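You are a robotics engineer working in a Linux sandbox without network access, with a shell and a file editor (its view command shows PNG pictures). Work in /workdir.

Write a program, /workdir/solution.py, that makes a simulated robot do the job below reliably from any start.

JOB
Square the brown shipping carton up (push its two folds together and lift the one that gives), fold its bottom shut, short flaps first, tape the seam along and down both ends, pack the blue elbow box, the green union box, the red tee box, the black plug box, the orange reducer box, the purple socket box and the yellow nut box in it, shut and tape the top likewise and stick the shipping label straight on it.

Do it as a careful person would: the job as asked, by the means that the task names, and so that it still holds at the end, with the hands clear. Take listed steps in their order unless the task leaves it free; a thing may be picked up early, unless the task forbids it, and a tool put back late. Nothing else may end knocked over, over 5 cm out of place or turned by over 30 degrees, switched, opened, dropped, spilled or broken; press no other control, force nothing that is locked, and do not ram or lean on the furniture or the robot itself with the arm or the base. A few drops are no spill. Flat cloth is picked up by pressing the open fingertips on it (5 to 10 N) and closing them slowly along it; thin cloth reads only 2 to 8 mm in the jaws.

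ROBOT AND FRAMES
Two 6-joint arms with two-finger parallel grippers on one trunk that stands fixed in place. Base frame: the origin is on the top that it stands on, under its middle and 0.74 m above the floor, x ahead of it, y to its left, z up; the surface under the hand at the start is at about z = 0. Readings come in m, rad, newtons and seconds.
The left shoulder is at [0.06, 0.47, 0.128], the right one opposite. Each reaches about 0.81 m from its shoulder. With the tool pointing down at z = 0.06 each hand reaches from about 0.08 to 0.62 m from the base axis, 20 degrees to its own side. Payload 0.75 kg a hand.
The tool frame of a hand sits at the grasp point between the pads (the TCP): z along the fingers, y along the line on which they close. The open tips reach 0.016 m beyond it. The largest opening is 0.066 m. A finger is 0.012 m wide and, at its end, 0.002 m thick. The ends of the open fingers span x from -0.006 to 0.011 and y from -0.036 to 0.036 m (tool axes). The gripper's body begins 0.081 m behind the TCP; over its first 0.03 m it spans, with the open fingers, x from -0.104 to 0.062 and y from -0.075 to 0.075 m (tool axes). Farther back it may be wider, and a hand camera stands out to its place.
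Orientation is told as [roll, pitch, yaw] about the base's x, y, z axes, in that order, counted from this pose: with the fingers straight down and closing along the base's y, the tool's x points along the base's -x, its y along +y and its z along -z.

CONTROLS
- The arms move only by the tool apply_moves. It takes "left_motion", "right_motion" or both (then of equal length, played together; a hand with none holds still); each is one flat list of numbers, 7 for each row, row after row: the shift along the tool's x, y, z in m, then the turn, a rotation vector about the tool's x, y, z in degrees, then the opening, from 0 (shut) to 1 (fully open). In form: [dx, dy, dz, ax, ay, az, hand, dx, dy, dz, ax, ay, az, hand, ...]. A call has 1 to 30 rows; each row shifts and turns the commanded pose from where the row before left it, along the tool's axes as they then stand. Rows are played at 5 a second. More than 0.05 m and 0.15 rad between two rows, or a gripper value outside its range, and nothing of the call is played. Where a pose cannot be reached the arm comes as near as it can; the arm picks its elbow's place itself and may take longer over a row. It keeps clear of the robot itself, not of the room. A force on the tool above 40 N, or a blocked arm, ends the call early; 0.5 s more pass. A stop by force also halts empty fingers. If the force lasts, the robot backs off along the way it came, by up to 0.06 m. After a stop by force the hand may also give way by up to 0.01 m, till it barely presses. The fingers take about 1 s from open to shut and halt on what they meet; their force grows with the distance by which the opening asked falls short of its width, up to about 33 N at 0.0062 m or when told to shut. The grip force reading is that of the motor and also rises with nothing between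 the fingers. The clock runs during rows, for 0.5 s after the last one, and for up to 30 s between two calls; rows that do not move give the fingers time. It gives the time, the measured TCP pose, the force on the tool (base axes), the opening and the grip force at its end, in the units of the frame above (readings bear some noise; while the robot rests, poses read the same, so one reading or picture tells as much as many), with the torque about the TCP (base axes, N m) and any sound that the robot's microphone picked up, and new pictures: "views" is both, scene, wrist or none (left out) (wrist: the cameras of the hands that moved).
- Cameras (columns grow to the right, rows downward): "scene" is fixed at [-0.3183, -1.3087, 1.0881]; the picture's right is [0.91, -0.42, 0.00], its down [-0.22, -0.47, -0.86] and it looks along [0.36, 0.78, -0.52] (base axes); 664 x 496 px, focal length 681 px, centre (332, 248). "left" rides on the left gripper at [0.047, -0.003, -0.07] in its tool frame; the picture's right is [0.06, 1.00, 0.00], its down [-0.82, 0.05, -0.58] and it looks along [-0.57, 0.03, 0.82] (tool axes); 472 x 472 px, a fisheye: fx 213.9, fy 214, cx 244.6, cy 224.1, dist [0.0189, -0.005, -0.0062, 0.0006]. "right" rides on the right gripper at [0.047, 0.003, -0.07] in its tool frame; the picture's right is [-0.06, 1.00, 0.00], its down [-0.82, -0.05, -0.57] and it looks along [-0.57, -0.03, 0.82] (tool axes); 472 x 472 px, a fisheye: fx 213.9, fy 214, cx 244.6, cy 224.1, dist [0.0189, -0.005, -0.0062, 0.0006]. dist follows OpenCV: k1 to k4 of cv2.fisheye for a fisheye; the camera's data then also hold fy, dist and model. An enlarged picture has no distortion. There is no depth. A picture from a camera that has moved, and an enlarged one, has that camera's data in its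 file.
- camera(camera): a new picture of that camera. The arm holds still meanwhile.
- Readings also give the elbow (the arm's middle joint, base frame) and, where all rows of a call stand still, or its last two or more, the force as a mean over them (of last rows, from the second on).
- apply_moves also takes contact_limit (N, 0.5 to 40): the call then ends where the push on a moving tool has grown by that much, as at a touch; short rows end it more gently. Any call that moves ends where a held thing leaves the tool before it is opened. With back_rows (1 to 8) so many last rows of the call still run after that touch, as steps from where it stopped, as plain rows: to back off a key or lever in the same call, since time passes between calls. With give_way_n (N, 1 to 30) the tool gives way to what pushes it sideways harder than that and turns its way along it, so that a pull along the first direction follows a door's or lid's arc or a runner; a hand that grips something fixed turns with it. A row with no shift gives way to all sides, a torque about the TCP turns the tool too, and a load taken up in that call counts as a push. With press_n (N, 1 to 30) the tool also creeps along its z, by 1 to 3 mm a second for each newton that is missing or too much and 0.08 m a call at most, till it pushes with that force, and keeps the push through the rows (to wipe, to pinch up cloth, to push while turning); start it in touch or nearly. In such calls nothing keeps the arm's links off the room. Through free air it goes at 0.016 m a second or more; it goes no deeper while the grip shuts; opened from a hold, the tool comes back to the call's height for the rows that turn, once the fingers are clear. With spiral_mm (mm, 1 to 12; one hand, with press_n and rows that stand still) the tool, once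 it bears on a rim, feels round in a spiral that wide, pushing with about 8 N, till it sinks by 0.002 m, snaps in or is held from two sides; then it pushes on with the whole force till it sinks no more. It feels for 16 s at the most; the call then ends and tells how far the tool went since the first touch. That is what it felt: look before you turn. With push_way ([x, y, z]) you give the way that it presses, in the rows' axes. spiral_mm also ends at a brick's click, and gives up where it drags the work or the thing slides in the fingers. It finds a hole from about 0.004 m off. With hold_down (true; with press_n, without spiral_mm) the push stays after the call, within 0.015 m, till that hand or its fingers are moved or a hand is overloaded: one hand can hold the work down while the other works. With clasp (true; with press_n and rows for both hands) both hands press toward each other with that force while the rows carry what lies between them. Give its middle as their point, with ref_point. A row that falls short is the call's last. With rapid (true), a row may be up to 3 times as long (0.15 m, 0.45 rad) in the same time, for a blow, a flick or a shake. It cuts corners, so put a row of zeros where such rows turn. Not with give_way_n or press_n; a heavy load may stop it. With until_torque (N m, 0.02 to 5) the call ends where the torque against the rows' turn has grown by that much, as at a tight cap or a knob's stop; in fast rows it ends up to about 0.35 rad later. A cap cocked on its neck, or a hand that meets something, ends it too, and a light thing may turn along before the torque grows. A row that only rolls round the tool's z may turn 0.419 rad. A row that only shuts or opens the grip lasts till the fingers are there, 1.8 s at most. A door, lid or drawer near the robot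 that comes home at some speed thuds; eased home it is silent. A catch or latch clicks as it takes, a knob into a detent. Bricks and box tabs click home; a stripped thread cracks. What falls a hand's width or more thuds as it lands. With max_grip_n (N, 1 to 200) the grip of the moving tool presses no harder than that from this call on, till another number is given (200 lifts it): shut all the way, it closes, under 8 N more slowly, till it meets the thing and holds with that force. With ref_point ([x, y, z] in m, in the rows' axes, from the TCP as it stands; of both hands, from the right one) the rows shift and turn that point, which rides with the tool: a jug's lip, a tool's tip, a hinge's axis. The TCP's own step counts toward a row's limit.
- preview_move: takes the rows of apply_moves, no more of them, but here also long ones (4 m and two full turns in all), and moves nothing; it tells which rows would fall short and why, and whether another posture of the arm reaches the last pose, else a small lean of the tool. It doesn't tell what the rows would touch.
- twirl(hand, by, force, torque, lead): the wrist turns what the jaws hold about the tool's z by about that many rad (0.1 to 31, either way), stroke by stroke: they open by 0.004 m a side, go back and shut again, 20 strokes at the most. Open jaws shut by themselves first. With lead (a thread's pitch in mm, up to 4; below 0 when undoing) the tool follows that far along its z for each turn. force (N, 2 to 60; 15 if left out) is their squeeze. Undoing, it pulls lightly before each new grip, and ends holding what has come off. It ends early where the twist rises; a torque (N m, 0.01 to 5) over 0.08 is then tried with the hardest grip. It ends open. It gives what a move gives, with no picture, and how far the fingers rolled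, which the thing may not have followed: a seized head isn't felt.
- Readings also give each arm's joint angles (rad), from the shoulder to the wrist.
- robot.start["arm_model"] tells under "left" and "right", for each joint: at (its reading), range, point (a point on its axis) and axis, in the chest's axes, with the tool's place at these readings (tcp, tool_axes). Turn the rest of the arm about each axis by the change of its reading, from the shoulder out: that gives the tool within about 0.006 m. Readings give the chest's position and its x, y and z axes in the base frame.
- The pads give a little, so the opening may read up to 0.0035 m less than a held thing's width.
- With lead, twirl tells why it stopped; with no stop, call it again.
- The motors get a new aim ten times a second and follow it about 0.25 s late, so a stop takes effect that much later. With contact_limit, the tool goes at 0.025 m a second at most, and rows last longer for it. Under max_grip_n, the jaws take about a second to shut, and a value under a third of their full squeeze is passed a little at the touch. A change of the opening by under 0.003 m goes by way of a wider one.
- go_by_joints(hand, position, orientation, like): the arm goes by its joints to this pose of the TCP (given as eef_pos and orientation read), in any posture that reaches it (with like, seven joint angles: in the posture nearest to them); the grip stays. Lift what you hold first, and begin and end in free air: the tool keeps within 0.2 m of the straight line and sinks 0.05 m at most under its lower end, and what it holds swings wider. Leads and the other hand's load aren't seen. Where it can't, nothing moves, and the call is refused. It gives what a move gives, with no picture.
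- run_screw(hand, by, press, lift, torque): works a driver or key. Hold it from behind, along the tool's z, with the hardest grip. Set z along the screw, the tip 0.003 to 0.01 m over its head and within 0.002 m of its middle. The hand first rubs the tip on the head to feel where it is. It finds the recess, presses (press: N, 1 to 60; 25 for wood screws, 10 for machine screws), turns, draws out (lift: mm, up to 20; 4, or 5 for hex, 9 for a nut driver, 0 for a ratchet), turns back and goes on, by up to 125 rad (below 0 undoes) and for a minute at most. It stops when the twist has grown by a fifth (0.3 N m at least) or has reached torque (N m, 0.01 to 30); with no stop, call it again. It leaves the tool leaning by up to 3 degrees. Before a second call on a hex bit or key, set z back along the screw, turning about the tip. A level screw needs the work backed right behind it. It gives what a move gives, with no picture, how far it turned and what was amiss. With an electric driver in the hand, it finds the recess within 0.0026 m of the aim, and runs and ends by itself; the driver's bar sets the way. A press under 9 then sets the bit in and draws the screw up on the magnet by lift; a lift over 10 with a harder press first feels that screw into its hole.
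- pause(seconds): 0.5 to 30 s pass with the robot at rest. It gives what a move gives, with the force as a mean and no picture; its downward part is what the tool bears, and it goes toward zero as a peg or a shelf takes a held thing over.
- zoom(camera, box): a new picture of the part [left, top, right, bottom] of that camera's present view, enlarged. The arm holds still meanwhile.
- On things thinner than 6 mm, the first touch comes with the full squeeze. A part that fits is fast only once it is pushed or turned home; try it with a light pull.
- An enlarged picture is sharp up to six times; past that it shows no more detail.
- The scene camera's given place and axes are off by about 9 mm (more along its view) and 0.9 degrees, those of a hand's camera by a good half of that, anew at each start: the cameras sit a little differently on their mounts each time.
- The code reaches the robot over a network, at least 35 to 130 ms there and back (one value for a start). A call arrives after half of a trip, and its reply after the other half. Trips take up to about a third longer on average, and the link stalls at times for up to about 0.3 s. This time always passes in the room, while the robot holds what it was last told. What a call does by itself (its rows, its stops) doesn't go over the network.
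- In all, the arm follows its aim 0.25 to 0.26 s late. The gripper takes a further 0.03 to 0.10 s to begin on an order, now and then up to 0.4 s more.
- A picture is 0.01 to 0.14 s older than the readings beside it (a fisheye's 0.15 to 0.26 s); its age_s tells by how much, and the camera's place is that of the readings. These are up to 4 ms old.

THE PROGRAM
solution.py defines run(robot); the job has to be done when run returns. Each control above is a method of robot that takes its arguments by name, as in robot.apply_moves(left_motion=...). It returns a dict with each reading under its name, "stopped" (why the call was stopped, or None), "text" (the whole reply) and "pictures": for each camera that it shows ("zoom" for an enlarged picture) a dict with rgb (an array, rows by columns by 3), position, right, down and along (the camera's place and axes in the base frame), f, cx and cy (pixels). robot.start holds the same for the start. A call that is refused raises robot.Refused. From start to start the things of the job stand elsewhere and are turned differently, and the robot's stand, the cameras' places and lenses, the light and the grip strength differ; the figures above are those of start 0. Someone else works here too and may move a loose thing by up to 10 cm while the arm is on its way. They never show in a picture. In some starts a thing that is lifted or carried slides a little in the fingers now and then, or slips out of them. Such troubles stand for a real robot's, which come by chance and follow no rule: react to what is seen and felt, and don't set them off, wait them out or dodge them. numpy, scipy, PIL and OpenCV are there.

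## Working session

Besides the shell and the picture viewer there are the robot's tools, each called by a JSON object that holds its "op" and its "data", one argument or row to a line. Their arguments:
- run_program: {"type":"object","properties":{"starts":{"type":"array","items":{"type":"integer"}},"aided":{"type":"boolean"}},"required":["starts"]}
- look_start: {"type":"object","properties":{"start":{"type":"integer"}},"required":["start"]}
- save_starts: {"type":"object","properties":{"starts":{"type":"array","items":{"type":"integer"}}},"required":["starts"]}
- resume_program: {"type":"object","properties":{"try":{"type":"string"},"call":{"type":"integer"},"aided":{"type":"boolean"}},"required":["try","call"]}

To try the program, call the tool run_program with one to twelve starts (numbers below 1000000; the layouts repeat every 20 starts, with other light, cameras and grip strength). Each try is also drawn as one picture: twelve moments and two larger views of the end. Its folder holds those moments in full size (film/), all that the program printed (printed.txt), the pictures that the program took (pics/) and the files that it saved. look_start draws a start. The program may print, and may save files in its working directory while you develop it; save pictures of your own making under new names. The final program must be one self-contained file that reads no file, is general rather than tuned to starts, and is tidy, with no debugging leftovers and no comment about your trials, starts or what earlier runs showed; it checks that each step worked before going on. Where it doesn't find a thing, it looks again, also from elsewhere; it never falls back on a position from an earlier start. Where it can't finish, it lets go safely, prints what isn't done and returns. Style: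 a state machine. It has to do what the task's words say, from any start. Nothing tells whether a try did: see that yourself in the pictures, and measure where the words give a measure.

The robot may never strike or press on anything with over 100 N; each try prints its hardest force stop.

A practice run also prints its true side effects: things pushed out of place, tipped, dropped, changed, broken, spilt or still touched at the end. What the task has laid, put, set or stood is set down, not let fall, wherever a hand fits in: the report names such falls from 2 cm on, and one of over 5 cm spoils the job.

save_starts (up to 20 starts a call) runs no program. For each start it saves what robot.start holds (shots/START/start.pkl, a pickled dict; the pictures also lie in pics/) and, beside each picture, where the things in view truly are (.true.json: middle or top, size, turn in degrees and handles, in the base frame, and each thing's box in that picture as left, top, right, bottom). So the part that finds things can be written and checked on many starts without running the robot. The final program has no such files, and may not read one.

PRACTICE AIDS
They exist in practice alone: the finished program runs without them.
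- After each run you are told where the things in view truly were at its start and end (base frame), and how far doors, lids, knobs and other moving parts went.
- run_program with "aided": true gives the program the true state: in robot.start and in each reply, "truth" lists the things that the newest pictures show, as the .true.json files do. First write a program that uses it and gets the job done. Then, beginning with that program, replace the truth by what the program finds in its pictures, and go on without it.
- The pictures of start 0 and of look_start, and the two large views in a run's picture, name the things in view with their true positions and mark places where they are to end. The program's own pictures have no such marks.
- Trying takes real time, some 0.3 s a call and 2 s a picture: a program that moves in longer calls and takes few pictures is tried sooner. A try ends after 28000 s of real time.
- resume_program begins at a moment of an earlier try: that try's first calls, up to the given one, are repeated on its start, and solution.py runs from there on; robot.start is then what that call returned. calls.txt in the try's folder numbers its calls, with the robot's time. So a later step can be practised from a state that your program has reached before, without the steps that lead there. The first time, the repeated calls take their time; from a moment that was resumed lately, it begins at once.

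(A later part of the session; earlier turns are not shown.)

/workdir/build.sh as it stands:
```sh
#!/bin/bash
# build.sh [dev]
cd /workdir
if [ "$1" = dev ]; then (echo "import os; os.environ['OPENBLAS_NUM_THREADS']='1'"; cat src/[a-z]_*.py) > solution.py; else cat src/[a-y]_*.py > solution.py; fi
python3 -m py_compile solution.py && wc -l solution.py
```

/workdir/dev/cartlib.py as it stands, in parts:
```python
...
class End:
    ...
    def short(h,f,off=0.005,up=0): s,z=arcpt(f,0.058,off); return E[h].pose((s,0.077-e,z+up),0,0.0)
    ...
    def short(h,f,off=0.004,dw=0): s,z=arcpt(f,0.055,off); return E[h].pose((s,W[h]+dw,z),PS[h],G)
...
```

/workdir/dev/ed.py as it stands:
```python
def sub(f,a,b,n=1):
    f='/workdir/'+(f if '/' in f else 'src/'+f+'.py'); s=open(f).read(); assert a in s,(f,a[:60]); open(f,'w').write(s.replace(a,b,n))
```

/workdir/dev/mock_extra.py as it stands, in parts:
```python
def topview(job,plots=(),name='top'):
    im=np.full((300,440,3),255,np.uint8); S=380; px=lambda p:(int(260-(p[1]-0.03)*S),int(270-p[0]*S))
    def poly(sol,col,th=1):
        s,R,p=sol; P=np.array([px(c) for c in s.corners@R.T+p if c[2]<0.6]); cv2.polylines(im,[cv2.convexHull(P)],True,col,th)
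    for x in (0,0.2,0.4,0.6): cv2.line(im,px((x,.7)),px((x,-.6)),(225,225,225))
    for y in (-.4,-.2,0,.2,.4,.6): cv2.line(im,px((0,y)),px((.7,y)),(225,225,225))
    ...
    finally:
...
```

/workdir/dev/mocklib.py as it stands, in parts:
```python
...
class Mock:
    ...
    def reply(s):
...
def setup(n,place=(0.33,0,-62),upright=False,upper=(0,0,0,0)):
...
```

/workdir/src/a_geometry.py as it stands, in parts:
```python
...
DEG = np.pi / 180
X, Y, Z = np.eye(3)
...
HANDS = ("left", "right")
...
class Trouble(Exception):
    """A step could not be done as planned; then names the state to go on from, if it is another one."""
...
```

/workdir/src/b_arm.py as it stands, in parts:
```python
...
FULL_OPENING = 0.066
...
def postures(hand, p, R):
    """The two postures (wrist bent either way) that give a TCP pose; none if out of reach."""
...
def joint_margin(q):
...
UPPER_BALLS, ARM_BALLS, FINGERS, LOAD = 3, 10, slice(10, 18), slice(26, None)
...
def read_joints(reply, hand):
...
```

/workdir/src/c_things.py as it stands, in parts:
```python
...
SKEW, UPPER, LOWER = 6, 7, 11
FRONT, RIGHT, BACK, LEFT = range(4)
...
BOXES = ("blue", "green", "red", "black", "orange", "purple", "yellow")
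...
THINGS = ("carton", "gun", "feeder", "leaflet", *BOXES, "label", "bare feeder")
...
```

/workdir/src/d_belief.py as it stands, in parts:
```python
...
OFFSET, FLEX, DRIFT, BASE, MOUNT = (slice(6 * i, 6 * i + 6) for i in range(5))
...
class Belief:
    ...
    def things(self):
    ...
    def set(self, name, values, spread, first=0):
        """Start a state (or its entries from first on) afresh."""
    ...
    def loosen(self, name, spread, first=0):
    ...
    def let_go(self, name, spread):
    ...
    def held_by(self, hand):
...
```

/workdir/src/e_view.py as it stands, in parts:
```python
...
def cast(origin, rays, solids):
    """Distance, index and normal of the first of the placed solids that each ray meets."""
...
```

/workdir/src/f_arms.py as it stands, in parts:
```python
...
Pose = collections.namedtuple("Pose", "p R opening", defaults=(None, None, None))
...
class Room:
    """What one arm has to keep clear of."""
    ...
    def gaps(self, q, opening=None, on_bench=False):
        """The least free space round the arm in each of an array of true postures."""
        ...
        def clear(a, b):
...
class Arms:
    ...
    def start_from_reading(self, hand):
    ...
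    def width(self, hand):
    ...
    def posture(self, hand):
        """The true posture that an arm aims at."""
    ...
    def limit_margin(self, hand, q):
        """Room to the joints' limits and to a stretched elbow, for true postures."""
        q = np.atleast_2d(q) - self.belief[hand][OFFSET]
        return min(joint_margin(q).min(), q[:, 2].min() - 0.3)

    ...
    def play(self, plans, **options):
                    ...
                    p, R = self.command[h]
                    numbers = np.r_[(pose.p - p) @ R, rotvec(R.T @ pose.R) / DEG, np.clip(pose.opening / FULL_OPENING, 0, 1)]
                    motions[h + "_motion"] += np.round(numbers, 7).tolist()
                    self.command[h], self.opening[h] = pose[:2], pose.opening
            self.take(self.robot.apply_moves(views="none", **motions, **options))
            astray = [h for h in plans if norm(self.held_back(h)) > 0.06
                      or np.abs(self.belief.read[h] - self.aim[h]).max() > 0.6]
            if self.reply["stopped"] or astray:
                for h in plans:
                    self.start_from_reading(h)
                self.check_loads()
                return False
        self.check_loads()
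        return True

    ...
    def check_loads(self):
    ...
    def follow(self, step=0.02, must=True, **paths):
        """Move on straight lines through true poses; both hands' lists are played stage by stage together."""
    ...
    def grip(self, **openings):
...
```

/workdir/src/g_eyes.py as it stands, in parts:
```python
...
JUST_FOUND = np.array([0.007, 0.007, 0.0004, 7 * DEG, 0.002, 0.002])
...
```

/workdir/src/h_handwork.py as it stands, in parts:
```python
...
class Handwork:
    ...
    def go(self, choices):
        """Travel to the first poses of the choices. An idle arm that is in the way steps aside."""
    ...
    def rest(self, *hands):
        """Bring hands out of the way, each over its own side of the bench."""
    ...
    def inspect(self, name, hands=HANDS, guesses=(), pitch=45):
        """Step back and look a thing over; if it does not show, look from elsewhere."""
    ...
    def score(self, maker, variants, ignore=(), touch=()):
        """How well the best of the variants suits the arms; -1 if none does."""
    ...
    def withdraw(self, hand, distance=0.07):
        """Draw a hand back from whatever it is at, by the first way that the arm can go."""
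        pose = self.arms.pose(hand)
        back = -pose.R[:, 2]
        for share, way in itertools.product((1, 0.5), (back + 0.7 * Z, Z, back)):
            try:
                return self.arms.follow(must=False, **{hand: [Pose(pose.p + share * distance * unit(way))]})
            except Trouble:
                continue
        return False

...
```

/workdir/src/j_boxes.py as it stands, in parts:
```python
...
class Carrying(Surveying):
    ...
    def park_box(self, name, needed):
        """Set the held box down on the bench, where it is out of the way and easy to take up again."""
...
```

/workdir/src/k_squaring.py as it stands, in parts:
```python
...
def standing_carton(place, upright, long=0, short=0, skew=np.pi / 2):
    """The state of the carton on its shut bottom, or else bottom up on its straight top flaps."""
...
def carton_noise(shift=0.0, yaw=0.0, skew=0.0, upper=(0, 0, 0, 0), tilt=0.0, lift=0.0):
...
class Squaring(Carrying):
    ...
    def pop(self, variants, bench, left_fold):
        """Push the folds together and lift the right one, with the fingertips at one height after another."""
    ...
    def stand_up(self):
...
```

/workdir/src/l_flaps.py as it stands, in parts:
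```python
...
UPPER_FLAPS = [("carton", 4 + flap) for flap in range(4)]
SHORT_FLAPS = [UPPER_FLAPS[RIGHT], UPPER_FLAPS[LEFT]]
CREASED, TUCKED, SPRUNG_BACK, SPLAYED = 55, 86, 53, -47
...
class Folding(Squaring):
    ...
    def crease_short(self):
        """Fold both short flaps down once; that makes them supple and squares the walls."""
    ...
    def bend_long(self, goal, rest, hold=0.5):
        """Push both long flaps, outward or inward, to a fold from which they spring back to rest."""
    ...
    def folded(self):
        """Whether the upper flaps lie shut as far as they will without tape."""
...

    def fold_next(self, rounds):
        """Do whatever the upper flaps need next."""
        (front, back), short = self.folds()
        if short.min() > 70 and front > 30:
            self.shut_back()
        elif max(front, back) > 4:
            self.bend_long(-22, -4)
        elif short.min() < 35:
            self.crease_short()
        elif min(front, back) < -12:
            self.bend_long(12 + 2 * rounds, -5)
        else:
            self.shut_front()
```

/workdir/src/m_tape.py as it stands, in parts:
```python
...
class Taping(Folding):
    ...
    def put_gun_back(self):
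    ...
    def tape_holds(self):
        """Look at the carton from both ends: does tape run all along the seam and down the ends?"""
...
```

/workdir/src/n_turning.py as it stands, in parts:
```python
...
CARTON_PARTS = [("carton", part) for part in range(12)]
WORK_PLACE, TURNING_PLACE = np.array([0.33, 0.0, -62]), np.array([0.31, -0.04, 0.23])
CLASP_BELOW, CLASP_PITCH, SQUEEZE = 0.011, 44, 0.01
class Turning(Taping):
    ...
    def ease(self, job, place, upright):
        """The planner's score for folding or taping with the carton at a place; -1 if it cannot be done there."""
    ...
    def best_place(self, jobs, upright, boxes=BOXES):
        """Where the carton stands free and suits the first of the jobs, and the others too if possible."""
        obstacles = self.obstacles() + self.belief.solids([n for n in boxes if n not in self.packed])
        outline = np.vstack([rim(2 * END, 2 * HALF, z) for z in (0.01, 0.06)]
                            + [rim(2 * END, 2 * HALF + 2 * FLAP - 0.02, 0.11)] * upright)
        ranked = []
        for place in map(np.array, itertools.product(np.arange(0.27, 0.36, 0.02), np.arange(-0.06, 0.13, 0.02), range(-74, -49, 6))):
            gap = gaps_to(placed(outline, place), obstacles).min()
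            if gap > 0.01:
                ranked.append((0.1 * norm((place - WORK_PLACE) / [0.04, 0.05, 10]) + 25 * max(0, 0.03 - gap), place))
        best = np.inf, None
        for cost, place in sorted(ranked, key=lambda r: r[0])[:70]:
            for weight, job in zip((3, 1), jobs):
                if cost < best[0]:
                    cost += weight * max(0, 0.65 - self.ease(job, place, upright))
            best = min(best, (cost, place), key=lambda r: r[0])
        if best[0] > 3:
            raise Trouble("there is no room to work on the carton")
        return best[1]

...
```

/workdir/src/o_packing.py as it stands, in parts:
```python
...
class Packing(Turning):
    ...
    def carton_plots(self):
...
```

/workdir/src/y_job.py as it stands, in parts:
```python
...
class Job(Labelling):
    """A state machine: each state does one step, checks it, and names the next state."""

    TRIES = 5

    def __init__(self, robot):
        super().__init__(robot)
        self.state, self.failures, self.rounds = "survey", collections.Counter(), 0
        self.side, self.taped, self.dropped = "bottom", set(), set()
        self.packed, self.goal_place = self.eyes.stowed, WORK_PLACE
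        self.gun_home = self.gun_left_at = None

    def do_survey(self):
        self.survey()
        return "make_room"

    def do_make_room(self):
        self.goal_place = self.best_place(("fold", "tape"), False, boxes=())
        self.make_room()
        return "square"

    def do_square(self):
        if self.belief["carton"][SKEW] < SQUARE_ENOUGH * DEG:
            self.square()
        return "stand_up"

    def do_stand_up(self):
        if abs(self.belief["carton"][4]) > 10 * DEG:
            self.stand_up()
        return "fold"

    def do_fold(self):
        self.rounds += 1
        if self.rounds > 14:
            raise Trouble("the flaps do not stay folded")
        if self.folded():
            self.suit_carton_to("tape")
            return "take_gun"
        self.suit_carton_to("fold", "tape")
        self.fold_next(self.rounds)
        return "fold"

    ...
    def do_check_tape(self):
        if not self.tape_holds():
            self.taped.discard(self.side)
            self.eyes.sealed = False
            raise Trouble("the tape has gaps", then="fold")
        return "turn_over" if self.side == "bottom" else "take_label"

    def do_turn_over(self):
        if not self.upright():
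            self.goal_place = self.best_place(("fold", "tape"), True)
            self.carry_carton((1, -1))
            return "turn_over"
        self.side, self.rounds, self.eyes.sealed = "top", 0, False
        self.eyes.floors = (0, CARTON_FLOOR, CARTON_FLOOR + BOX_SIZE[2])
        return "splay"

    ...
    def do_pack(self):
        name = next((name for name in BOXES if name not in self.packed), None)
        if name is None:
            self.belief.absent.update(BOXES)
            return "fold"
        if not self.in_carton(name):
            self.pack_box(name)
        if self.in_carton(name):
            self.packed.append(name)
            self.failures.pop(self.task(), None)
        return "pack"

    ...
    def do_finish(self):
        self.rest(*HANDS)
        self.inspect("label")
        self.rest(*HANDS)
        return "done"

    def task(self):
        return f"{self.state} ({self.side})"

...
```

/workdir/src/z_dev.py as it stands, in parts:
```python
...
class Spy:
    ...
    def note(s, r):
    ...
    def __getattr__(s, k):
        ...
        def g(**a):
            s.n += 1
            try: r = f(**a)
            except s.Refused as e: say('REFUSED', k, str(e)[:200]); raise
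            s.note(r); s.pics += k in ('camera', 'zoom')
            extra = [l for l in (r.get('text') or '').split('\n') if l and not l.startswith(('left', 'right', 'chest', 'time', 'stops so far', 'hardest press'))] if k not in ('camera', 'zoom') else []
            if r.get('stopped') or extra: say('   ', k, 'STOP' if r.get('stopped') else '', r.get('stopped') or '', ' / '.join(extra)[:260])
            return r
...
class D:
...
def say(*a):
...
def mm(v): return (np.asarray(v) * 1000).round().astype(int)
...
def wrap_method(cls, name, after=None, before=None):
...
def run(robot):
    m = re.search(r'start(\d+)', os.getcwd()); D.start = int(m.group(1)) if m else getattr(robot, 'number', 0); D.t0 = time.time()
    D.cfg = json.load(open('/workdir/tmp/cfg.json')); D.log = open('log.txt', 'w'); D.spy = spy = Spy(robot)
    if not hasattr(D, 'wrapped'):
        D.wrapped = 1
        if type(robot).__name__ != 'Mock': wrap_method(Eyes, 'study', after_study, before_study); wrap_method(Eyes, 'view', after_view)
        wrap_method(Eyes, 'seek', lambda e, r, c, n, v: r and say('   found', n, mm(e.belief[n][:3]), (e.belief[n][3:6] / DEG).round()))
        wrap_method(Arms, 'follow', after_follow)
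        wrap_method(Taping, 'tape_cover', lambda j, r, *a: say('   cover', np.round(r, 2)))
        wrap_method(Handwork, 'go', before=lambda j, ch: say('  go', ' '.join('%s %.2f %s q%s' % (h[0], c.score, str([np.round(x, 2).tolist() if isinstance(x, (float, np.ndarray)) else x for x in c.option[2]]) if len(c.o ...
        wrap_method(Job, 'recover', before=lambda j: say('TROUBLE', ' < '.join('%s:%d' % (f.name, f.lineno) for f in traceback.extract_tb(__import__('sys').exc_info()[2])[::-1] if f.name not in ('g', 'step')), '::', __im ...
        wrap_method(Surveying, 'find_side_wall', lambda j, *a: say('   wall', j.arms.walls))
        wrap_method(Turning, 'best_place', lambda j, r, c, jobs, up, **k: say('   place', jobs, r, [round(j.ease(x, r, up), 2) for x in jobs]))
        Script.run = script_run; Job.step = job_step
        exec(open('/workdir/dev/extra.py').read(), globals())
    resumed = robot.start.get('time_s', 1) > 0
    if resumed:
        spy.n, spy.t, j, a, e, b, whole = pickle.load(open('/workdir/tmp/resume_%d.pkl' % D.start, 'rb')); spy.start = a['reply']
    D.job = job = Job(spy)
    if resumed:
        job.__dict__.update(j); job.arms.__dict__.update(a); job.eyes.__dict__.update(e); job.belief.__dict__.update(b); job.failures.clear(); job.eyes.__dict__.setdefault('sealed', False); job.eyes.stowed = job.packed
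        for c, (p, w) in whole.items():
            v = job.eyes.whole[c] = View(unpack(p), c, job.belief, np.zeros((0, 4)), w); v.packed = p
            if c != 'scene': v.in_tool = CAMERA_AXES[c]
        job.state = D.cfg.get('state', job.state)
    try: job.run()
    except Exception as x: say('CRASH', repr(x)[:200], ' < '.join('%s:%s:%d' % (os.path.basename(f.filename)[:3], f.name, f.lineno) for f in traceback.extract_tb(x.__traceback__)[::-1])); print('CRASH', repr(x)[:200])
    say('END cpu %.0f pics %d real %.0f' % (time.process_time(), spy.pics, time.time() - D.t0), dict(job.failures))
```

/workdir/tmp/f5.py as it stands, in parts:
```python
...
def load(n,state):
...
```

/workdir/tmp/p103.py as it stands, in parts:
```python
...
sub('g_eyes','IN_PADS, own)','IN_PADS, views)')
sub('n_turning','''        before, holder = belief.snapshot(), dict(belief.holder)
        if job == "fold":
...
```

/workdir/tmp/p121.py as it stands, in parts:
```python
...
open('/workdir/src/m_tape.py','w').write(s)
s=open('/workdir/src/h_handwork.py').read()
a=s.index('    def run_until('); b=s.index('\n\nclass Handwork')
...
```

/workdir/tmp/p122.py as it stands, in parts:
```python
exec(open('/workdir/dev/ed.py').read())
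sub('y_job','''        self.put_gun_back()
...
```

```bash
cd /workdir && cat src/j_boxes.py | sed -n 1,209p; cat dev/ed.py; cat mk.sh; cat dev/mock2.py | tail -15
```

```text
# ---------------------------------------------------------------- carrying the small boxes

IN_HAND = np.array([0.003, 0.002, 0.003, 3 * DEG, 3 * DEG, 3 * DEG])
SET_DOWN = np.array([0.003, 0.003, 0.0005, 4 * DEG, 0.002, 0.002])
OFF_CENTRE, FINGER_ROOM, LEANS = 0.008, 0.092, (0, 20, -20, 38, -38)


def plot(centre, yaw, length, width):
    """A rectangle of the bench, as a tall placed solid."""
    return cuboid(length, width, 1.0, ""), turn(2, yaw), np.asarray(centre[:3]) * FLAT


def rim(length, width, z, count=14):
    """Points round a level rectangle."""
    corners = np.array(rectangle(-length / 2, length / 2, -width / 2, width / 2, z))
    return np.vstack([np.linspace(a, b, count, endpoint=False) for a, b in zip(corners, np.roll(corners, -1, axis=0))])


def gaps_to(points, solids):
    """Distance of each point from the nearest of the placed solids' bounding boxes (negative inside)."""
    least = np.inf
    for solid, R, p in solids:
        outside = np.abs((np.atleast_2d(points) - p) @ R) - solid.half
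        least = np.minimum(least, np.linalg.norm(np.maximum(outside, 0), axis=1) + np.minimum(outside.max(axis=1), 0))
    return least


def stance(R):
    """For a box with axes R: which axis is upright, which is the shorter level one, and the axes set exactly level."""
    upright = int(np.abs(R[2]).argmax())
    up = R[:, upright] * np.sign(R[2, upright])
    tilt = cross(up, Z)
    return upright, 1 if upright == 2 else 2, rot(unit(tilt) * np.arcsin(norm(tilt))) @ R


class Carrying(Surveying):
    def holding(self, name, p, R, opening=0.0):
        """The pose of the hand that brings the thing it holds to a place."""
        state = self.belief[name]
        tool_R = R @ attitude(state).T
        return Pose(p - tool_R @ state[:3], tool_R, opening)

    def box_grip(self, name, side, lean, opening):
        p, R = self.belief.pose(name)
        upright, narrow, level = stance(R)
        down = frame(-Z, side * level[:, narrow])
        tool_R = down @ turn(1, lean * DEG)
        point = p + (BOX_SIZE[upright] / 2 - 0.002 - abs(lean) * 0.0002) * Z - OFF_CENTRE * down[:, 0]
        return {"hover": [Pose(point - 0.06 * tool_R[:, 2], tool_R, opening)],
                "down": [Pose(point - 0.03 * tool_R[:, 2], tool_R, opening), Pose(point, tool_R, opening)],
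                "lift": [Pose(point + 0.06 * Z, tool_R, 0.0)]}

    def box_grips(self, leans):
        return [(abs(lean) / 40 + 30 * (FULL_OPENING - opening), side, lean, opening)
                for side in (1, -1) for lean in leans for opening in (FULL_OPENING, 0.056)]

    def can_grip(self, name, leans=(0,)):
        options = self.options(lambda _, *variant: self.box_grip(name, *variant), {"left": self.box_grips(leans)})
        return bool(self.arms.rate("left", options["left"], Room(self.arms, "left", touch=[name], other=False), least=0.004))

    def box_dragging(self, hand, name, shift, flip, azimuth, pitch):
        p, R = self.belief.pose(name)
        tool_R = rolled(frame(heading(azimuth, pitch), heading(azimuth + 90)), flip)
        top = p + BOX_SIZE[stance(R)[0]] / 2 * Z - 0.006 * unit(shift)

        def at(share, z):
            return tip_pose(top + share * shift + z * Z, tool_R, 0.018)

        return {"hover": [at(0, 0.045)], "down": [at(0, 0.015), at(0, 0.002)], "drag": [at(1, 0.002)], "leave": [at(1, 0.05)]}

    def drag_box(self, name):
        """Draw a box that cannot be gripped where it lies out into the open, with the fingertips on its top."""
        arms, belief = self.arms, self.belief
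        p = belief.pose(name)[0]
        solids = belief.solids([n for n in belief.things() if n in THINGS and n != name]) + FIXTURES
        shifts = []
        for length, azimuth in itertools.product((0.05, 0.08, 0.11, 0.15), range(0, 360, 20)):
            shift = length * heading(azimuth)
            gaps, reach = gaps_to(p + np.linspace(0, 1, 6)[:, None] * shift, solids), norm((p + shift - SHOULDER["left"]) * FLAT)
            if gaps.min() > min(gaps[0], 0.04) - 0.002:
                shifts.append((length + 4 * max(0, abs(reach - 0.37) - 0.14) + 8 * max(0, 0.06 - gaps[-1]), shift))
        variants = [(2 * cost + abs(pitch - 60) / 150, name, shift, flip, azimuth, pitch)
                    for cost, shift in sorted(shifts, key=lambda s: s[0])[:3]
                    for flip in (0, 1) for azimuth in range(0, 360, 30) for pitch in (70, 55, 42)]
        if not variants:
            raise Trouble(f"the {name} box is hemmed in")
        script = self.prepare(name, self.box_dragging, {"left": variants})
        script.run("down")
        self.bear_down(["left"], 0.003)
        shift = script.variants["left"][1]
        belief.loosen(name, [0.01, 0.01, 0, 15 * DEG])
        belief[name][:3] += shift
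        arms.follow(step=0.008, left=[Pose(arms.pose("left").p + shift)])
        script.run("leave", step=0.02)
        self.eyes.tumbled.add(name)
        self.inspect(name, ["left"], pitch=70)

    def take_box_aside(self, name, needed):
        """Move a box to where it is out of the way and can be gripped from straight above."""
        if name not in self.belief.holder:
            if not self.can_grip(name, LEANS):
                return self.drag_box(name)
            self.pick_box(name, LEANS)
        self.park_box(name, needed)

    def pick_box(self, name, leans=(0,), hand="left"):
        arms, belief = self.arms, self.belief
        if name in self.eyes.unsure:
            self.inspect(name, [hand])
        script = self.prepare(name, lambda _, *variant: self.box_grip(name, *variant), {hand: self.box_grips(leans)})
        size = BOX_SIZE[stance(belief.pose(name)[1])[1]]
        script.run("down", step=0.015, slack=0.007)
        arms.grip(**{hand: 0.0})
        if not size - 0.007 < arms.width(hand) < size + 0.003:
            arms.grip(**{hand: FULL_OPENING})
            self.eyes.unsure.add(name)
            self.eyes.tumbled.add(name)
            raise Trouble(f"the {name} box was missed")
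        arms.hold(name, hand, IN_HAND)
        script.run("lift", step=0.02)
        self.check_held(name)

    def check_held(self, name):
        """See how a thing sits in the fingers now."""
        self.belief.loosen(name, IN_HAND * [1, 0.2, 1, 0.3, 0.3, 3])
        self.eyes.study([self.eyes.look(self.belief.holder[name])])

    def box_placing(self, name, spot, R):
        """Stages that set the held box down with its middle over a spot, turned as R."""
        hand = self.belief.holder[name]
        place = self.holding(name, spot + (BOX_SIZE[stance(R)[0]] / 2 + 0.002) * Z, R)
        opened = min(FULL_OPENING, self.arms.width(hand) + 0.013)
        return {"hover": [Pose(place.p + 0.085 * Z, place.R, 0.0)],
                "down": [Pose(place.p + 0.02 * Z, place.R, 0.0), place],
                "open": [Pose(place.p, place.R, opened)] * 2,
                "leave": [Pose(place.p + 0.085 * Z, place.R, opened)]}

    def free_spots(self, name, needed):
        """Places (x, y, azimuth) for a box, off the needed plots and with room for the fingers; snug ones come first."""
        belief = self.belief
        places = np.array(list(itertools.product(np.arange(0.04, 0.58, 0.015), np.arange(0.1, 0.545, 0.015), range(0, 180, 30))))
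        reach = np.linalg.norm(places[:, :2] - SHOULDER["left"][:2], axis=1)
        places, reach = (values[(reach > 0.2) & (reach < 0.52)] for values in (places, reach))
        others = [n for n in belief.things() if n in THINGS and n != name]
        solids = belief.solids(others) + FIXTURES
        for other in set(others) & set(BOXES):
            p, R = belief.pose(other)
            needed = needed + [plot(p, azimuth_of(R[:, stance(R)[1]]) * DEG, FINGER_ROOM, 0.03)]

        def room(points, solids):
            spread = points @ turn(2, places[:, 2] * DEG).transpose(0, 2, 1) + (places * FLAT)[:, None]
            return gaps_to(spread.reshape(-1, 3), solids).reshape(len(places), -1).min(axis=1)

        gap = np.minimum(room(rim(*BOX_SIZE[:2], 0.02, 3), solids + needed), room(rim(0.03, FINGER_ROOM, 0.02, 3), solids))
        moved = np.linalg.norm(places[:, :2] - belief.pose(name)[0][:2], axis=1)
        cost = 0.2 * moved + 2 * np.abs(gap - 0.012) + 2 * np.maximum(np.abs(reach - 0.35) - 0.1, 0)
        return [places[i] for i in np.argsort(cost) if gap[i] > 0.007]

    def park_box(self, name, needed):
        """Set the held box down on the bench, where it is out of the way and easy to take up again."""
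        hand = self.belief.holder[name]
        _, narrow, level = stance(self.belief.pose(name)[1])
        level = turn(2, (90 - azimuth_of(level[:, narrow])) * DEG) @ level

        def maker(_, place, turned):
            return self.box_placing(name, place * FLAT, turn(2, (place[2] + turned) * DEG) @ level)

        places = self.free_spots(name, needed)[:400]
        for first in range(0, len(places), 20):
            variants = {hand: [(0.01 * k, place, turned) for k, place in enumerate(places[first:first + 20]) for turned in (0, 180)]}
            try:
                choices = self.arms.choose(self.options(maker, variants), other=False)
            except Trouble:
                continue
            self.go(choices)
            self.check_held(name)
            script = self.script(maker, {hand: choices[hand].option[2]})
            script.run("down", step=0.015)
            self.set_free(name)
            script.run("open", "leave", step=0.025)
            self.eyes.study([self.eyes.look(hand)])
            return
        raise Trouble(f"there is no room for the {name} box")

    def set_free(self, name, floor=0.0):
        """The held box will now rest level on the floor under it."""
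        self.belief.let_go(name, SET_DOWN)
        p, R = self.belief.pose(name)
        upright, _, level = stance(R)
        self.belief.set(name, as_state(p * FLAT + (floor + BOX_SIZE[upright] / 2) * Z, level @ turn(1, 1e-3)), SET_DOWN)

    def box_gap(self, name, plots):
        p, R = self.belief.pose(name)
        return gaps_to(p + MODELS[name].solids[0].corners @ R.T, plots).min()

    def clear_boxes(self, needed):
        """Carry away every box that lies on the needed plots."""
        for _ in range(2 * len(BOXES)):
            name = self.belief.held_by("left")
            if name is None:
                loose = [n for n in BOXES if n not in self.packed]
                in_the_way = [n for n in loose if self.box_gap(n, needed) < 0.002]
                if not in_the_way:
                    return
                name = max(in_the_way, key=lambda n: self.belief[n][1])
            self.take_box_aside(name, needed)
        raise Trouble("the bench does not get clear")


def sub(f,a,b,n=1):
    f='/workdir/'+(f if '/' in f else 'src/'+f+'.py'); s=open(f).read(); assert a in s,(f,a[:60]); open(f,'w').write(s.replace(a,b,n))
#!/bin/bash
# mk.sh tries : dev build with fewer tries
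cd /workdir; ./build.sh dev >/dev/null; sed -i "s/TRIES = [0-9]*/TRIES = ${1:-2}/" solution.py; date
exec(open("/workdir/dev/mocklib.py").read())
for n in map(int,sys.argv[1:]):
    os.makedirs(f'/workdir/tmp/mock/start{n}',exist_ok=True); os.chdir(f'/workdir/tmp/mock/start{n}'); t=time.process_time()
    r=Mock(n); print('--',n,end=' '); run(r); print('t%.0f cpu%.0f pics%d calls%d'%(r.t,time.process_time()-t,D.spy.pics,D.spy.n),dict(D.job.failures),flush=True)
```

```bash
cd /workdir && cat > tmp/p130.py <<'E'
exec(open('/workdir/dev/ed.py').read())
sub('f_arms','''                for h in plans:
                    self.start_from_reading(h)
                self.check_loads()''','''                for h in HANDS if self.reply["stopped"] else plans:
                    self.start_from_reading(h)
                self.check_loads()''')
sub('f_arms','''        """Room to the joints' limits and to a stretched elbow, for true postures."""
        q = np.atleast_2d(q) - self.belief[hand][OFFSET]
        return min(joint_margin(q).min(), q[:, 2].min() - 0.3)''','''        """Room to the joints' limits and to a stretched elbow, whose friction under load would read as a large force."""
        q = np.atleast_2d(q) - self.belief[hand][OFFSET]
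        return min(joint_margin(q).min(), q[:, 2].min() - (1.03 if self.belief.held_by(hand) == "gun" else 0.3))''')
sub('n_turning','np.array([0.33, 0.0, -62])','np.array([0.33, -0.015, -54])')
sub('n_turning','range(-74, -49, 6)','range(-66, -45, 4)')
sub('l_flaps','''    def fold_next(self, rounds):''','''    def fold_next(self):''')
sub('l_flaps','''        elif short.min() < 35:
            self.crease_short()
        elif min(front, back) < -12:
            self.bend_long(12 + 2 * rounds, -5)
''','''        elif min(front, back) < -15:
            self.bend_long(20 if min(front, back) < -25 else 12, -5)
        elif short.min() < 35:
            self.crease_short()
''')
sub('h_handwork','''        for share, way in itertools.product((1, 0.5), (back + 0.7 * Z, Z, back)):''','''        ways = (Z, back + 0.7 * Z) if self.belief.held_by(hand) else (back + 0.7 * Z, Z, back)
        for share, way in itertools.product((1, 0.5), ways):''')
s=open('/workdir/src/y_job.py').read()
a=s.index('    TRIES = 5'); b=s.index('    def do_survey')
s=s[:a]+'''    TRIES = 5
    ROUNDS = collections.defaultdict(lambda: 8, fold=16, recover=60)

    def __init__(self, robot):
        super().__init__(robot)
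        self.state = self.resumed = "survey"
        self.failures, self.rounds = collections.Counter(), collections.Counter()
        self.side, self.taped, self.dropped = "bottom", set(), set()
        self.packed, self.goal_place = self.eyes.stowed, WORK_PLACE
        self.gun_home = self.gun_left_at = self.fallen = None
        self.open_steps = ["square the carton", "fold the bottom", "tape the bottom", "pack the boxes",
                           "fold the top", "tape the top", "stick the label on"]

    def tick_off(self, step):
        if step in self.open_steps:
            self.open_steps.remove(step)

'''+s[b:]
s=s.replace('''            self.stand_up()
''','''            self.stand_up()
        self.tick_off("square the carton")
''')
s=s.replace('''        self.rounds += 1
        if self.rounds > 14:
            raise Trouble("the flaps do not stay folded")
        if self.folded():
''','''        if self.folded():
            self.tick_off(f"fold the {self.side}")
''').replace('fold_next(self.rounds)','fold_next()')
s=s.replace('''        if not self.tape_holds():
            self.taped.discard(self.side)
''','''        if self.tape_holds():
            self.tick_off(f"tape the {self.side}")
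        elif self.failures[self.task()] < 2:
            self.taped.discard(self.side)
''')
s=s.replace('self.side, self.rounds, self.eyes.sealed = "top", 0, False','self.side, self.eyes.sealed = "top", False')
s=s.replace('''            self.belief.absent.update(BOXES)
''','''            self.tick_off("pack the boxes")
            self.belief.absent.update(BOXES)
''').replace('''            self.failures.pop(self.task(), None)
''','')
s=s.replace('''        self.inspect("label")
''','''        self.inspect("label")
        self.tick_off("stick the label on")
''')
a=s.index('    def task(self)')
s=s[:a]+'''    def do_recover(self):
        """Get the hands clear after trouble, and doubt what they may have pushed."""
        if "carton" in self.belief:
            self.belief.loosen("carton", carton_noise(0.005, 3))
            self.eyes.unsure.add("carton")
        for h in HANDS:
            if not self.belief.held_by(h) and self.arms.width(h) > self.arms.opening[h] + 0.0015:
                self.arms.grip(**{h: min(FULL_OPENING, self.arms.width(h) + 0.015)})
        for h in HANDS:
            if Room(self.arms, h).gaps(self.arms.posture(h))[0] < 0.02:
                self.withdraw(h)
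        return self.resumed

    def do_give_up(self):
        """Lay down what the hands hold, and take them away."""
        for name, hand in list(self.belief.holder.items()):
            with contextlib.suppress(Trouble, self.robot.Refused):
                if name == "gun":
                    self.put_gun_back()
                elif name in BOXES:
                    self.park_box(name, self.carton_plots())
            with contextlib.suppress(Trouble, self.robot.Refused):
                if name in self.belief.holder:
                    self.lay_down(name, hand)
        for hand in HANDS:
            with contextlib.suppress(Trouble, self.robot.Refused):
                self.rest(hand)
        return "done"

    def task(self):
        return self.state, self.side, len(self.packed)

    def lose(self, name):
        """A thing has fallen; it may lie anywhere, any way up."""
        self.belief.let_go(name, JUST_FOUND)
        self.belief[name][2] = min(self.belief[name][2], 0.03)
        self.dropped.add(name)
        self.eyes.unsure.add(name)
        self.eyes.tumbled.add(name)

    def after(self, trouble):
        """The state that follows trouble."""
        print(f"{self.state}: {trouble}")
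        if isinstance(trouble, Slipped):
            self.lose(trouble.name)
        if self.state == "recover":
            return self.resumed
        self.failures[self.task()] += 1
        if self.failures[self.task()] >= self.TRIES:
            self.resumed = "give_up"
        elif self.state == "tape" and "gun" in self.belief.holder:
            self.resumed = "return_gun"
        else:
            self.resumed = getattr(trouble, "then", None) or self.state
        return "recover"

    def step(self):
        self.rounds[self.task()] += 1
        if self.rounds[self.task()] > self.ROUNDS[self.state]:
            self.state = "give_up"
        try:
            if "carton" in self.eyes.unsure and self.state not in ("survey", "recover", "return_gun", "give_up"):
                self.inspect("carton", [h for h in HANDS if not self.belief.held_by(h)], self.eyes.doubts)
            self.state = getattr(self, "do_" + self.state)()
        except (Trouble, self.robot.Refused) as trouble:
            self.state = self.after(trouble)

    def run(self):
        while self.state != "done":
            self.step()
        print("Not done: " + ", ".join(self.open_steps) if self.open_steps else "The carton is packed, sealed and labelled.")


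def run(robot):
    Job(robot).run()
'''
s=s.replace("self.gun_home = self.gun_left_at = self.fallen = None","self.gun_home = self.gun_left_at = None")
open('/workdir/src/y_job.py','w').write(s)
sub('j_boxes','''    def box_gap(self''','''    def lay_down(self, name, hand):
        """Lower a held thing onto whatever is under it, and let go."""
        pose, balls = self.arms.pose(hand), self.arms.balls(hand)[LOAD]
        solids = self.belief.solids([n for n in self.belief.things() if n in THINGS and n not in self.belief.holder])
        drop = min(min(ball[2], cast(ball[:3], -Z[None], solids)[0][0]) - ball[3] for ball in balls)
        self.arms.follow(step=0.01, must=False, **{hand: [Pose(pose.p - max(0, drop) * Z)]})
        self.belief.let_go(name, JUST_FOUND)
        self.arms.grip(**{hand: FULL_OPENING})
        self.withdraw(hand)

    def box_gap(self''')
sub('z_dev',"wrap_method(Job, 'recover', before=lambda j: say(","wrap_method(Job, 'after', before=lambda j, t: say(")
sub('z_dev',"job.failures.clear();","job.failures.clear(); job.rounds = collections.Counter();")
sub('z_dev',"""            s.note(r); s.pics""","""            if k == 'apply_moves' and D.job and not getattr(s.r, 'mock', 0):
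                with open('ft.txt', 'a') as ft:
                    for h in HANDS:
                        if h + '_motion' in a: print(s.n, int(h == 'right'), D.job.belief.load[h], *read_joints(r, h), *D.job.arms.way[h].round(2), *r[h + '_contact_force'], *r[h + '_ft_torque'], file=ft)
            s.note(r); s.pics""")
E
python3 tmp/p130.py && ./mk.sh 3 && (python3 dev/mock2.py 0 1 2 3 4 5 6 7 8 9 > tmp/mk_a.txt 2>&1 & python3 dev/mock2.py 10 11 12 13 14 15 16 17 18 19 > tmp/mk_b.txt 2>&1; wait; cat tmp/mk_a.txt tmp/mk_b.txt | cut -c1-200)
```

```text
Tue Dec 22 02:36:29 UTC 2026
-- 0 fold: the right arm has no way to do this
fold: the right arm has no way to do this
fold: the right arm has no way to do this
fold: the right arm has no way to do this
fold: the right arm has no way to do this
CRASH ValueError('min() iterable argument is empty')
t204 cpu17 pics56 calls98 {('fold', 'bottom', 0): 5}
-- 1 The carton is packed, sealed and labelled.
t877 cpu48 pics183 calls337 {}
-- 2 fold: the right arm has no way to do this
fold: the right arm has no way to do this
fold: the right arm has no way to do this
fold: the right arm has no way to do this
fold: the right arm has no way to do this
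CRASH ValueError('min() iterable argument is empty')
t179 cpu17 pics46 calls80 {('fold', 'bottom', 0): 5}
-- 3 The carton is packed, sealed and labelled.
t887 cpu37 pics173 calls327 {}
-- 4 The carton is packed, sealed and labelled.
t807 cpu34 pics161 calls301 {}
-- 5 CRASH ValueError('min() iterable argument is empty')
t529 cpu24 pics118 calls225 {}
-- 6 The carton is packed, sealed and labelled.
t841 cpu26 pics168 calls311 {}
-- 7 The carton is packed, sealed and labelled.
t857 cpu28 pics173 calls322 {}
-- 8 fold: the right arm has no way to do this
fold: the right arm has no way to do this
fold: the right arm has no way to do this
fold: the right arm has no way to do this
fold: the right arm has no way to do this
CRASH ValueError('min() iterable argument is empty')
t186 cpu16 pics46 calls81 {('fold', 'bottom', 0): 5}
-- 9 The carton is packed, sealed and labelled.
t816 cpu31 pics168 calls307 {}
-- 10 The carton is packed, sealed and labelled.
t855 cpu27 pics168 calls316 {}
-- 11 The carton is packed, sealed and labelled.
t837 cpu28 pics163 calls303 {}
-- 12 The carton is packed, sealed and labelled.
t841 cpu33 pics172 calls317 {}
-- 13 The carton is packed, sealed and labelled.
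t804 cpu23 pics163 calls298 {}
-- 14 The carton is packed, sealed and labelled.
t871 cpu37 pics173 calls323 {}
-- 15 The carton is packed, sealed and labelled.
t852 cpu56 pics167 calls309 {}
-- 16 fold: there is no room to work on the carton
fold: there is no room to work on the carton
fold: there is no room to work on the carton
fold: there is no room to work on the carton
fold: there is no room to work on the carton
CRASH ValueError('min() iterable argument is empty')
t282 cpu153 pics69 calls114 {('fold', 'bottom', 0): 5}
-- 17 The carton is packed, sealed and labelled.
t850 cpu65 pics167 calls311 {}
-- 18 The carton is packed, sealed and labelled.
t843 cpu39 pics173 calls317 {}
-- 19 The carton is packed, sealed and labelled.
t863 cpu40 pics172 calls322 {}
```

```bash
cd /workdir; for n in 0 2 5 8 16; do echo == $n; grep -E "place|TROUBLE|CRASH|=====" tmp/mock/start$n/log.txt | grep -v "===== pack" | tail -22 | cut -c1-190 | awk '!s[substr($0,index($0,$3),60)]++'; done; sed -n 1,240p src/k_squaring.py | grep -n "def \|goal_place"
```

```text
== 0
#0 t0 ===== survey cpu 1 pics 0 real 0
#4 t3 ===== make_room cpu 1 pics 0 real 0
#4 t3    place ('fold', 'tape') [  0.35   0.   -46.  ] [np.float64(0.95), np.float64(0.97)]
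#55 t86 ===== square cpu 14 pics 31 real 13
#83 t174 ===== stand_up cpu 15 pics 39 real 14
#94 t200 ===== fold cpu 15 pics 44 real 14
#94 t200 TROUBLE choose:241 < prepare:152 < crease_short:87 < fold_next:208 < do_fold:49 :: the right arm has no way to do this
#94 t200 ===== recover cpu 16 pics 44 real 15
#94 t200 ===== fold cpu 16 pics 44 real 15
#95 t201 ===== recover cpu 16 pics 47 real 16
#95 t201 ===== fold cpu 16 pics 47 real 16
#96 t202 ===== recover cpu 17 pics 50 real 16
#96 t202 ===== fold cpu 17 pics 50 real 16
#97 t203 ===== recover cpu 18 pics 53 real 17
#97 t203 ===== fold cpu 18 pics 53 real 17
#98 t204 ===== recover cpu 18 pics 56 real 18
#98 t204 ===== give_up cpu 18 pics 56 real 18
#98 t204 CRASH ValueError('min() iterable argument is empty') j_b:lay_down:196 < y_j:do_give_up:145 < y_j:step:185 < z_d:job_step:148 < y_j:run:191 < z_d:run:186
== 2
#0 t0 ===== survey cpu 67 pics 0 real 0
#4 t3 ===== make_room cpu 67 pics 0 real 0
#4 t3    place ('fold', 'tape') [  0.33   0.02 -46.  ] [np.float64(0.95), np.float64(0.72)]
#37 t58 ===== square cpu 80 pics 21 real 13
#65 t149 ===== stand_up cpu 80 pics 29 real 14
#76 t175 ===== fold cpu 81 pics 34 real 14
#76 t175 TROUBLE choose:241 < prepare:152 < crease_short:87 < fold_next:208 < do_fold:49 :: the right arm has no way to do this
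#76 t175 ===== recover cpu 81 pics 34 real 15
#76 t175 ===== fold cpu 81 pics 34 real 15
#77 t176 ===== recover cpu 82 pics 37 real 15
#77 t176 ===== fold cpu 82 pics 37 real 15
#78 t177 ===== recover cpu 82 pics 40 real 16
#78 t177 ===== fold cpu 82 pics 40 real 16
#79 t178 ===== recover cpu 83 pics 43 real 16
#79 t178 ===== fold cpu 83 pics 43 real 16
#80 t179 ===== recover cpu 84 pics 46 real 17
#80 t179 ===== give_up cpu 84 pics 46 real 17
#80 t179 CRASH ValueError('min() iterable argument is empty') j_b:lay_down:196 < y_j:do_give_up:145 < y_j:step:185 < z_d:job_step:148 < y_j:run:191 < z_d:run:186
== 5
#0 t0 ===== survey cpu 155 pics 0 real 0
#4 t3 ===== make_room cpu 155 pics 0 real 0
#4 t3    place ('fold', 'tape') [  0.33  -0.02 -54.  ] [np.float64(0.96), np.float64(0.86)]
#37 t65 ===== square cpu 161 pics 21 real 6
#65 t152 ===== stand_up cpu 161 pics 29 real 7
#76 t178 ===== fold cpu 162 pics 34 real 7
#82 t198 ===== fold cpu 162 pics 40 real 8
#92 t222 ===== fold cpu 163 pics 46 real 9
#100 t262 ===== fold cpu 164 pics 52 real 10
#100 t262 ===== take_gun cpu 165 pics 52 real 10
#107 t281 ===== tape cpu 165 pics 56 real 11
#127 t337 ===== return_gun cpu 166 pics 59 real 12
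#133 t361 ===== check_tape cpu 166 pics 63 real 12
#136 t370 ===== turn_over cpu 166 pics 66 real 12
#136 t370    place ('fold', 'tape') [  0.33  -0.02 -50.  ] [np.float64(0.67), np.float64(0.9)]
#145 t403 ===== turn_over cpu 171 pics 72 real 17
#145 t403 ===== splay cpu 171 pics 72 real 17
#225 t529 CRASH ValueError('min() iterable argument is empty') j_b:lay_down:196 < y_j:do_give_up:145 < y_j:step:185 < z_d:job_step:148 < y_j:run:191 < z_d:run:186
== 8
#0 t0 ===== survey cpu 232 pics 0 real 0
#4 t5 ===== make_room cpu 232 pics 0 real 0
#4 t5    place ('fold', 'tape') [  0.35   0.   -46.  ] [np.float64(0.95), np.float64(0.97)]
#37 t63 ===== square cpu 244 pics 21 real 12
#65 t154 ===== stand_up cpu 244 pics 29 real 12
#77 t182 ===== fold cpu 245 pics 34 real 13
#77 t182 TROUBLE choose:241 < prepare:152 < crease_short:87 < fold_next:208 < do_fold:49 :: the right arm has no way to do this
#77 t182 ===== recover cpu 245 pics 34 real 13
#78 t183 ===== recover cpu 246 pics 37 real 14
#78 t183 ===== fold cpu 246 pics 37 real 14
#79 t184 ===== recover cpu 246 pics 40 real 15
#79 t184 ===== fold cpu 246 pics 40 real 15
#80 t185 ===== recover cpu 247 pics 43 real 15
#80 t185 ===== fold cpu 247 pics 43 real 15
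#81 t186 ===== recover cpu 248 pics 46 real 16
#81 t186 ===== give_up cpu 248 pics 46 real 16
#81 t186 CRASH ValueError('min() iterable argument is empty') j_b:lay_down:196 < y_j:do_give_up:145 < y_j:step:185 < z_d:job_step:148 < y_j:run:191 < z_d:run:186
== 16
#46 t77 ===== square cpu 254 pics 26 real 49
#74 t165 ===== stand_up cpu 255 pics 34 real 50
#85 t192 ===== fold cpu 255 pics 39 real 50
#91 t211 ===== fold cpu 256 pics 45 real 51
#101 t235 ===== fold cpu 257 pics 51 real 52
#109 t274 ===== fold cpu 258 pics 57 real 53
#109 t274 TROUBLE best_place:89 < suit_carton_to:97 < do_fold:46 :: there is no room to work on the carton
#109 t274 ===== recover cpu 278 pics 57 real 74
#109 t274 ===== fold cpu 278 pics 57 real 74
#111 t279 ===== recover cpu 299 pics 60 real 95
#111 t279 ===== fold cpu 299 pics 60 real 95
#112 t280 ===== recover cpu 318 pics 63 real 114
#112 t280 ===== fold cpu 318 pics 63 real 114
#113 t281 ===== recover cpu 340 pics 66 real 136
#113 t281 ===== fold cpu 340 pics 66 real 136
#114 t282 ===== recover cpu 358 pics 69 real 154
#114 t282 ===== give_up cpu 358 pics 69 real 154
#114 t282 CRASH ValueError('min() iterable argument is empty') j_b:lay_down:196 < y_j:do_give_up:145 < y_j:step:185 < z_d:job_step:148 < y_j:run:191 < z_d:run:186
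8:def placed(points, place):
13:def place_of(state):
17:def standing_carton(place, upright, long=0, short=0, skew=np.pi / 2):
23:def carton_noise(shift=0.0, yaw=0.0, skew=0.0, upper=(0, 0, 0, 0), tilt=0.0, lift=0.0):
28:    def obstacles(self):
32:    def work_plots(self):
33:        return [plot(np.r_[self.goal_place[:2], 0], (self.goal_place[2] + turned) * DEG, 0.36, 0.2) for turned in (0, 45, 90, 135)]
35:    def flat_plots(self, place):
42:    def flat_place(self):
73:    def sliding(self, hand, lean, roll, goal):
76:        def at(t, z):
85:    def slide_flat(self, goal):
101:    def make_room(self):
113:    def squaring(self, hand, flip, state=None, height=0.008, push=0.012, bench=0.0):
121:        def at(origin, along, z):
124:        def arc(radius, angles):
143:    def expect_lying(self, left_fold, skew, doubt):
148:        def state(angle):
155:    def pop(self, variants, bench, left_fold):
176:    def square(self):
201:    def standing_up(self, hand, flip, slant, state=None):
204:        goal, skew = self.goal_place, state[SKEW]
210:        def at(t, lift, opening, back=0.0):
221:    def stand_up(self):
231:        standing = standing_carton(self.goal_place, False, skew=lying[SKEW])
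```

```bash
cd /workdir && cat > tmp/t3.py <<'E'
exec(open('/workdir/dev/mocklib.py').read())
up=int(sys.argv[1])
for az in (-46,-50,-54,-58,-62):
    for x in (0.29,0.31,0.33,0.35):
        row=[]
        for y in (-0.06,-0.04,-0.02,0,0.02):
            j=setup(7,(x,y,az),up); b=j.belief; b.absent.update(['leaflet','feeder'])
            s=[j.score(j.creasing,j.CREASES,SHORT_FLAPS,['carton']), j.ease('fold',(x,y,az),up)]
            b['carton'][:]=standing_carton((x,y,az),up,0,TUCKED); b['carton'][UPPER+FRONT]=53*DEG; s.append(j.score(j.hooking,j.STRADDLES,UPPER_FLAPS,['carton']))
            s.append(j.ease('tape',(x,y,az),up))
            row.append(''.join('-' if v<-0.5 else str(int(max(0,v)*10)) for v in s))
        print(up,az,x,*row)
E
python3 tmp/t3.py 0 > tmp/a0.txt & python3 tmp/t3.py 1 > tmp/a1.txt; wait; paste tmp/a0.txt tmp/a1.txt; grep -A12 "===== splay" tmp/mock/start5/log.txt | cut -c1-150 | head -5;  grep -E "go |=====" tmp/mock/start5/log.txt | tail -12 | cut -c1-150; grep place tmp/mock/start16/log.txt; python3 - <<'E'
exec(open('/workdir/dev/mocklib.py').read())
for n in range(20):
    j=setup(n); print(n,mm(j.belief['feeder'][:2]),round(j.belief['feeder'][3]/DEG),mm(j.belief['leaflet'][:1]),end=' | ')
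E
```

```text
0 -46 0.29 9992 9990 9990 9990 9593	1 -46 0.29 999- 999- 999- 989- 989-
0 -46 0.31 9999 9999 9999 8999 7897	1 -46 0.31 9991 9990 9890 9890 9892
0 -46 0.33 8999 7999 7999 7999 6997	1 -46 0.33 9899 9898 9898 9898 9898
0 -46 0.35 7998 7999 6999 0999 -997	1 -46 0.35 9899 9899 9898 8798 7698
0 -50 0.29 9991 9991 9991 9993 969-	1 -50 0.29 989- 989- 989- 989- 979-
0 -50 0.31 9999 9999 9999 9997 999-	1 -50 0.31 9891 9891 9891 9693 9595
0 -50 0.33 9999 9999 9999 9997 799-	1 -50 0.33 9899 9799 9698 9598 9496
0 -50 0.35 9999 8999 7999 7997 699-	1 -50 0.35 9799 9699 9699 9499 9396
0 -54 0.29 9993 9993 9995 999- 989-	1 -54 0.29 989- 969- 969- 9490 939-
0 -54 0.31 9999 9999 9998 999- 999-	1 -54 0.31 9693 9693 9595 9396 929-
0 -54 0.33 9999 9999 9998 999- 999-	1 -54 0.33 9699 9599 9499 9396 939-
0 -54 0.35 9999 9999 9998 999- 799-	1 -54 0.35 9799 9599 9499 9496 949-
0 -58 0.29 9996 9997 9991 999- 999-	1 -58 0.29 969- 949- 9391 929- 929-
0 -58 0.31 9999 9998 9991 999- 999-	1 -58 0.31 9595 9497 9496 949- 949-
0 -58 0.33 9999 9998 9991 999- 999-	1 -58 0.33 9699 9599 9596 959- 969-
0 -58 0.35 9998 9998 9991 999- 999-	1 -58 0.35 9799 9699 9696 969- 989-
0 -62 0.29 9998 9991 999- 999- 999-	1 -62 0.29 9590 9593 959- 959- 969-
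0 -62 0.31 9999 9992 999- 999- 999-	1 -62 0.31 9699 9697 969- 979- 989-
0 -62 0.33 9998 9992 999- 999- 999-	1 -62 0.33 9799 9697 979- 989- 989-
0 -62 0.35 9998 9991 999- 999- 999-	1 -62 0.35 9898 9897 989- 989- 989-
#145 t403 ===== splay cpu 171 pics 72 real 17
#145 t403   go l 0.98 [0, -19, 55, -85] q[-0.9  0.3  1.3 -0.2  1.   0.4] r 0.97 [0, -19, 55, -85] q[ 0.8  0.2  1.5  0.6  1.3 -1.2]
#148 t408    meet  l[0 0 0] w0 r[0 0 0] w0 TRUE None yawNone tiltNone aNone 
#149 t412    bend  l[0 0 0] w0 r[0 0 0] w0 TRUE None yawNone tiltNone aNone 
#151 t425    leave  l[0 0 0] w0 r[0 0 0] w0 TRUE None yawNone tiltNone aNone 
#189 t484   go l 0.24 [1, 20, 0.07] q[-1.3  0.2  1.8 -0.4  1.2 -1.1]
#194 t490   go l 0.74 [[0.07, 0.1, 0.0], 0] q[-1.3  0.1  1.8 -0.4  1.3 -1.2]
#198 t495 ===== pack cpu 176 pics 103 real 22
#198 t495   go l 0.24 [1, 20, 0.07] q[-1.3  0.2  1.8 -0.4  1.2 -1.1]
#203 t501   go l 0.74 [[0.07, 0.1, 0.0], 0] q[-1.3  0.1  1.8 -0.4  1.3 -1.2]
#207 t506 ===== pack cpu 177 pics 108 real 23
#207 t506   go l 0.24 [1, 20, 0.07] q[-1.3  0.2  1.8 -0.4  1.2 -1.1]
#212 t512   go l 0.74 [[0.07, 0.1, 0.0], 0] q[-1.3  0.1  1.8 -0.4  1.3 -1.2]
#216 t517 ===== pack cpu 177 pics 113 real 24
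#216 t517   go l 0.24 [1, 20, 0.07] q[-1.3  0.2  1.8 -0.4  1.2 -1.1]
#221 t523   go l 0.74 [[0.07, 0.1, 0.0], 0] q[-1.3  0.1  1.8 -0.4  1.3 -1.2]
#225 t529 ===== pack cpu 178 pics 118 real 25
#4 t3    place ('fold', 'tape') [  0.33   0.06 -54.  ] [np.float64(0.96), -1]
#109 t274 TROUBLE best_place:89 < suit_carton_to:97 < do_fold:46 :: there is no room to work on the carton
#111 t279 TROUBLE best_place:89 < suit_carton_to:97 < do_fold:46 :: there is no room to work on the carton
#112 t280 TROUBLE best_place:89 < suit_carton_to:97 < do_fold:46 :: there is no room to work on the carton
#113 t281 TROUBLE best_place:89 < suit_carton_to:97 < do_fold:46 :: there is no room to work on the carton
#114 t282 TROUBLE best_place:89 < suit_carton_to:97 < do_fold:46 :: there is no room to work on the carton
0 [ 294 -219] -90 [526] | 1 [ 322 -283] -74 [470] | 2 [ 366 -222] -94 [496] | 3 [ 252 -274] -106 [481] | 4 [ 124 -254] -58 [481] | 5 [ 348 -246] -90 [529] | 6 [ 263 -240] -84 [505] | 7 [ 240 -227] -85 [493] | 8 [ 298 -224] -84 [510] | 9 [ 280 -229] -104 [525] | 10 [ 267 -228] -113 [523] | 11 [ 398 -281] -101 [597] | 12 [ 333 -233] -88 [506] | 13 [ 251 -231] -81 [488] | 14 [ 369 -231] -89 [636] | 15 [ 348 -277] -77 [470] | 16 [ 311 -169] -96 [539] | 17 [ 376 -241] -89 [481] | 18 [ 356 -221] -85 [505] | 19 [ 199 -278] -78 [470] | 
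```

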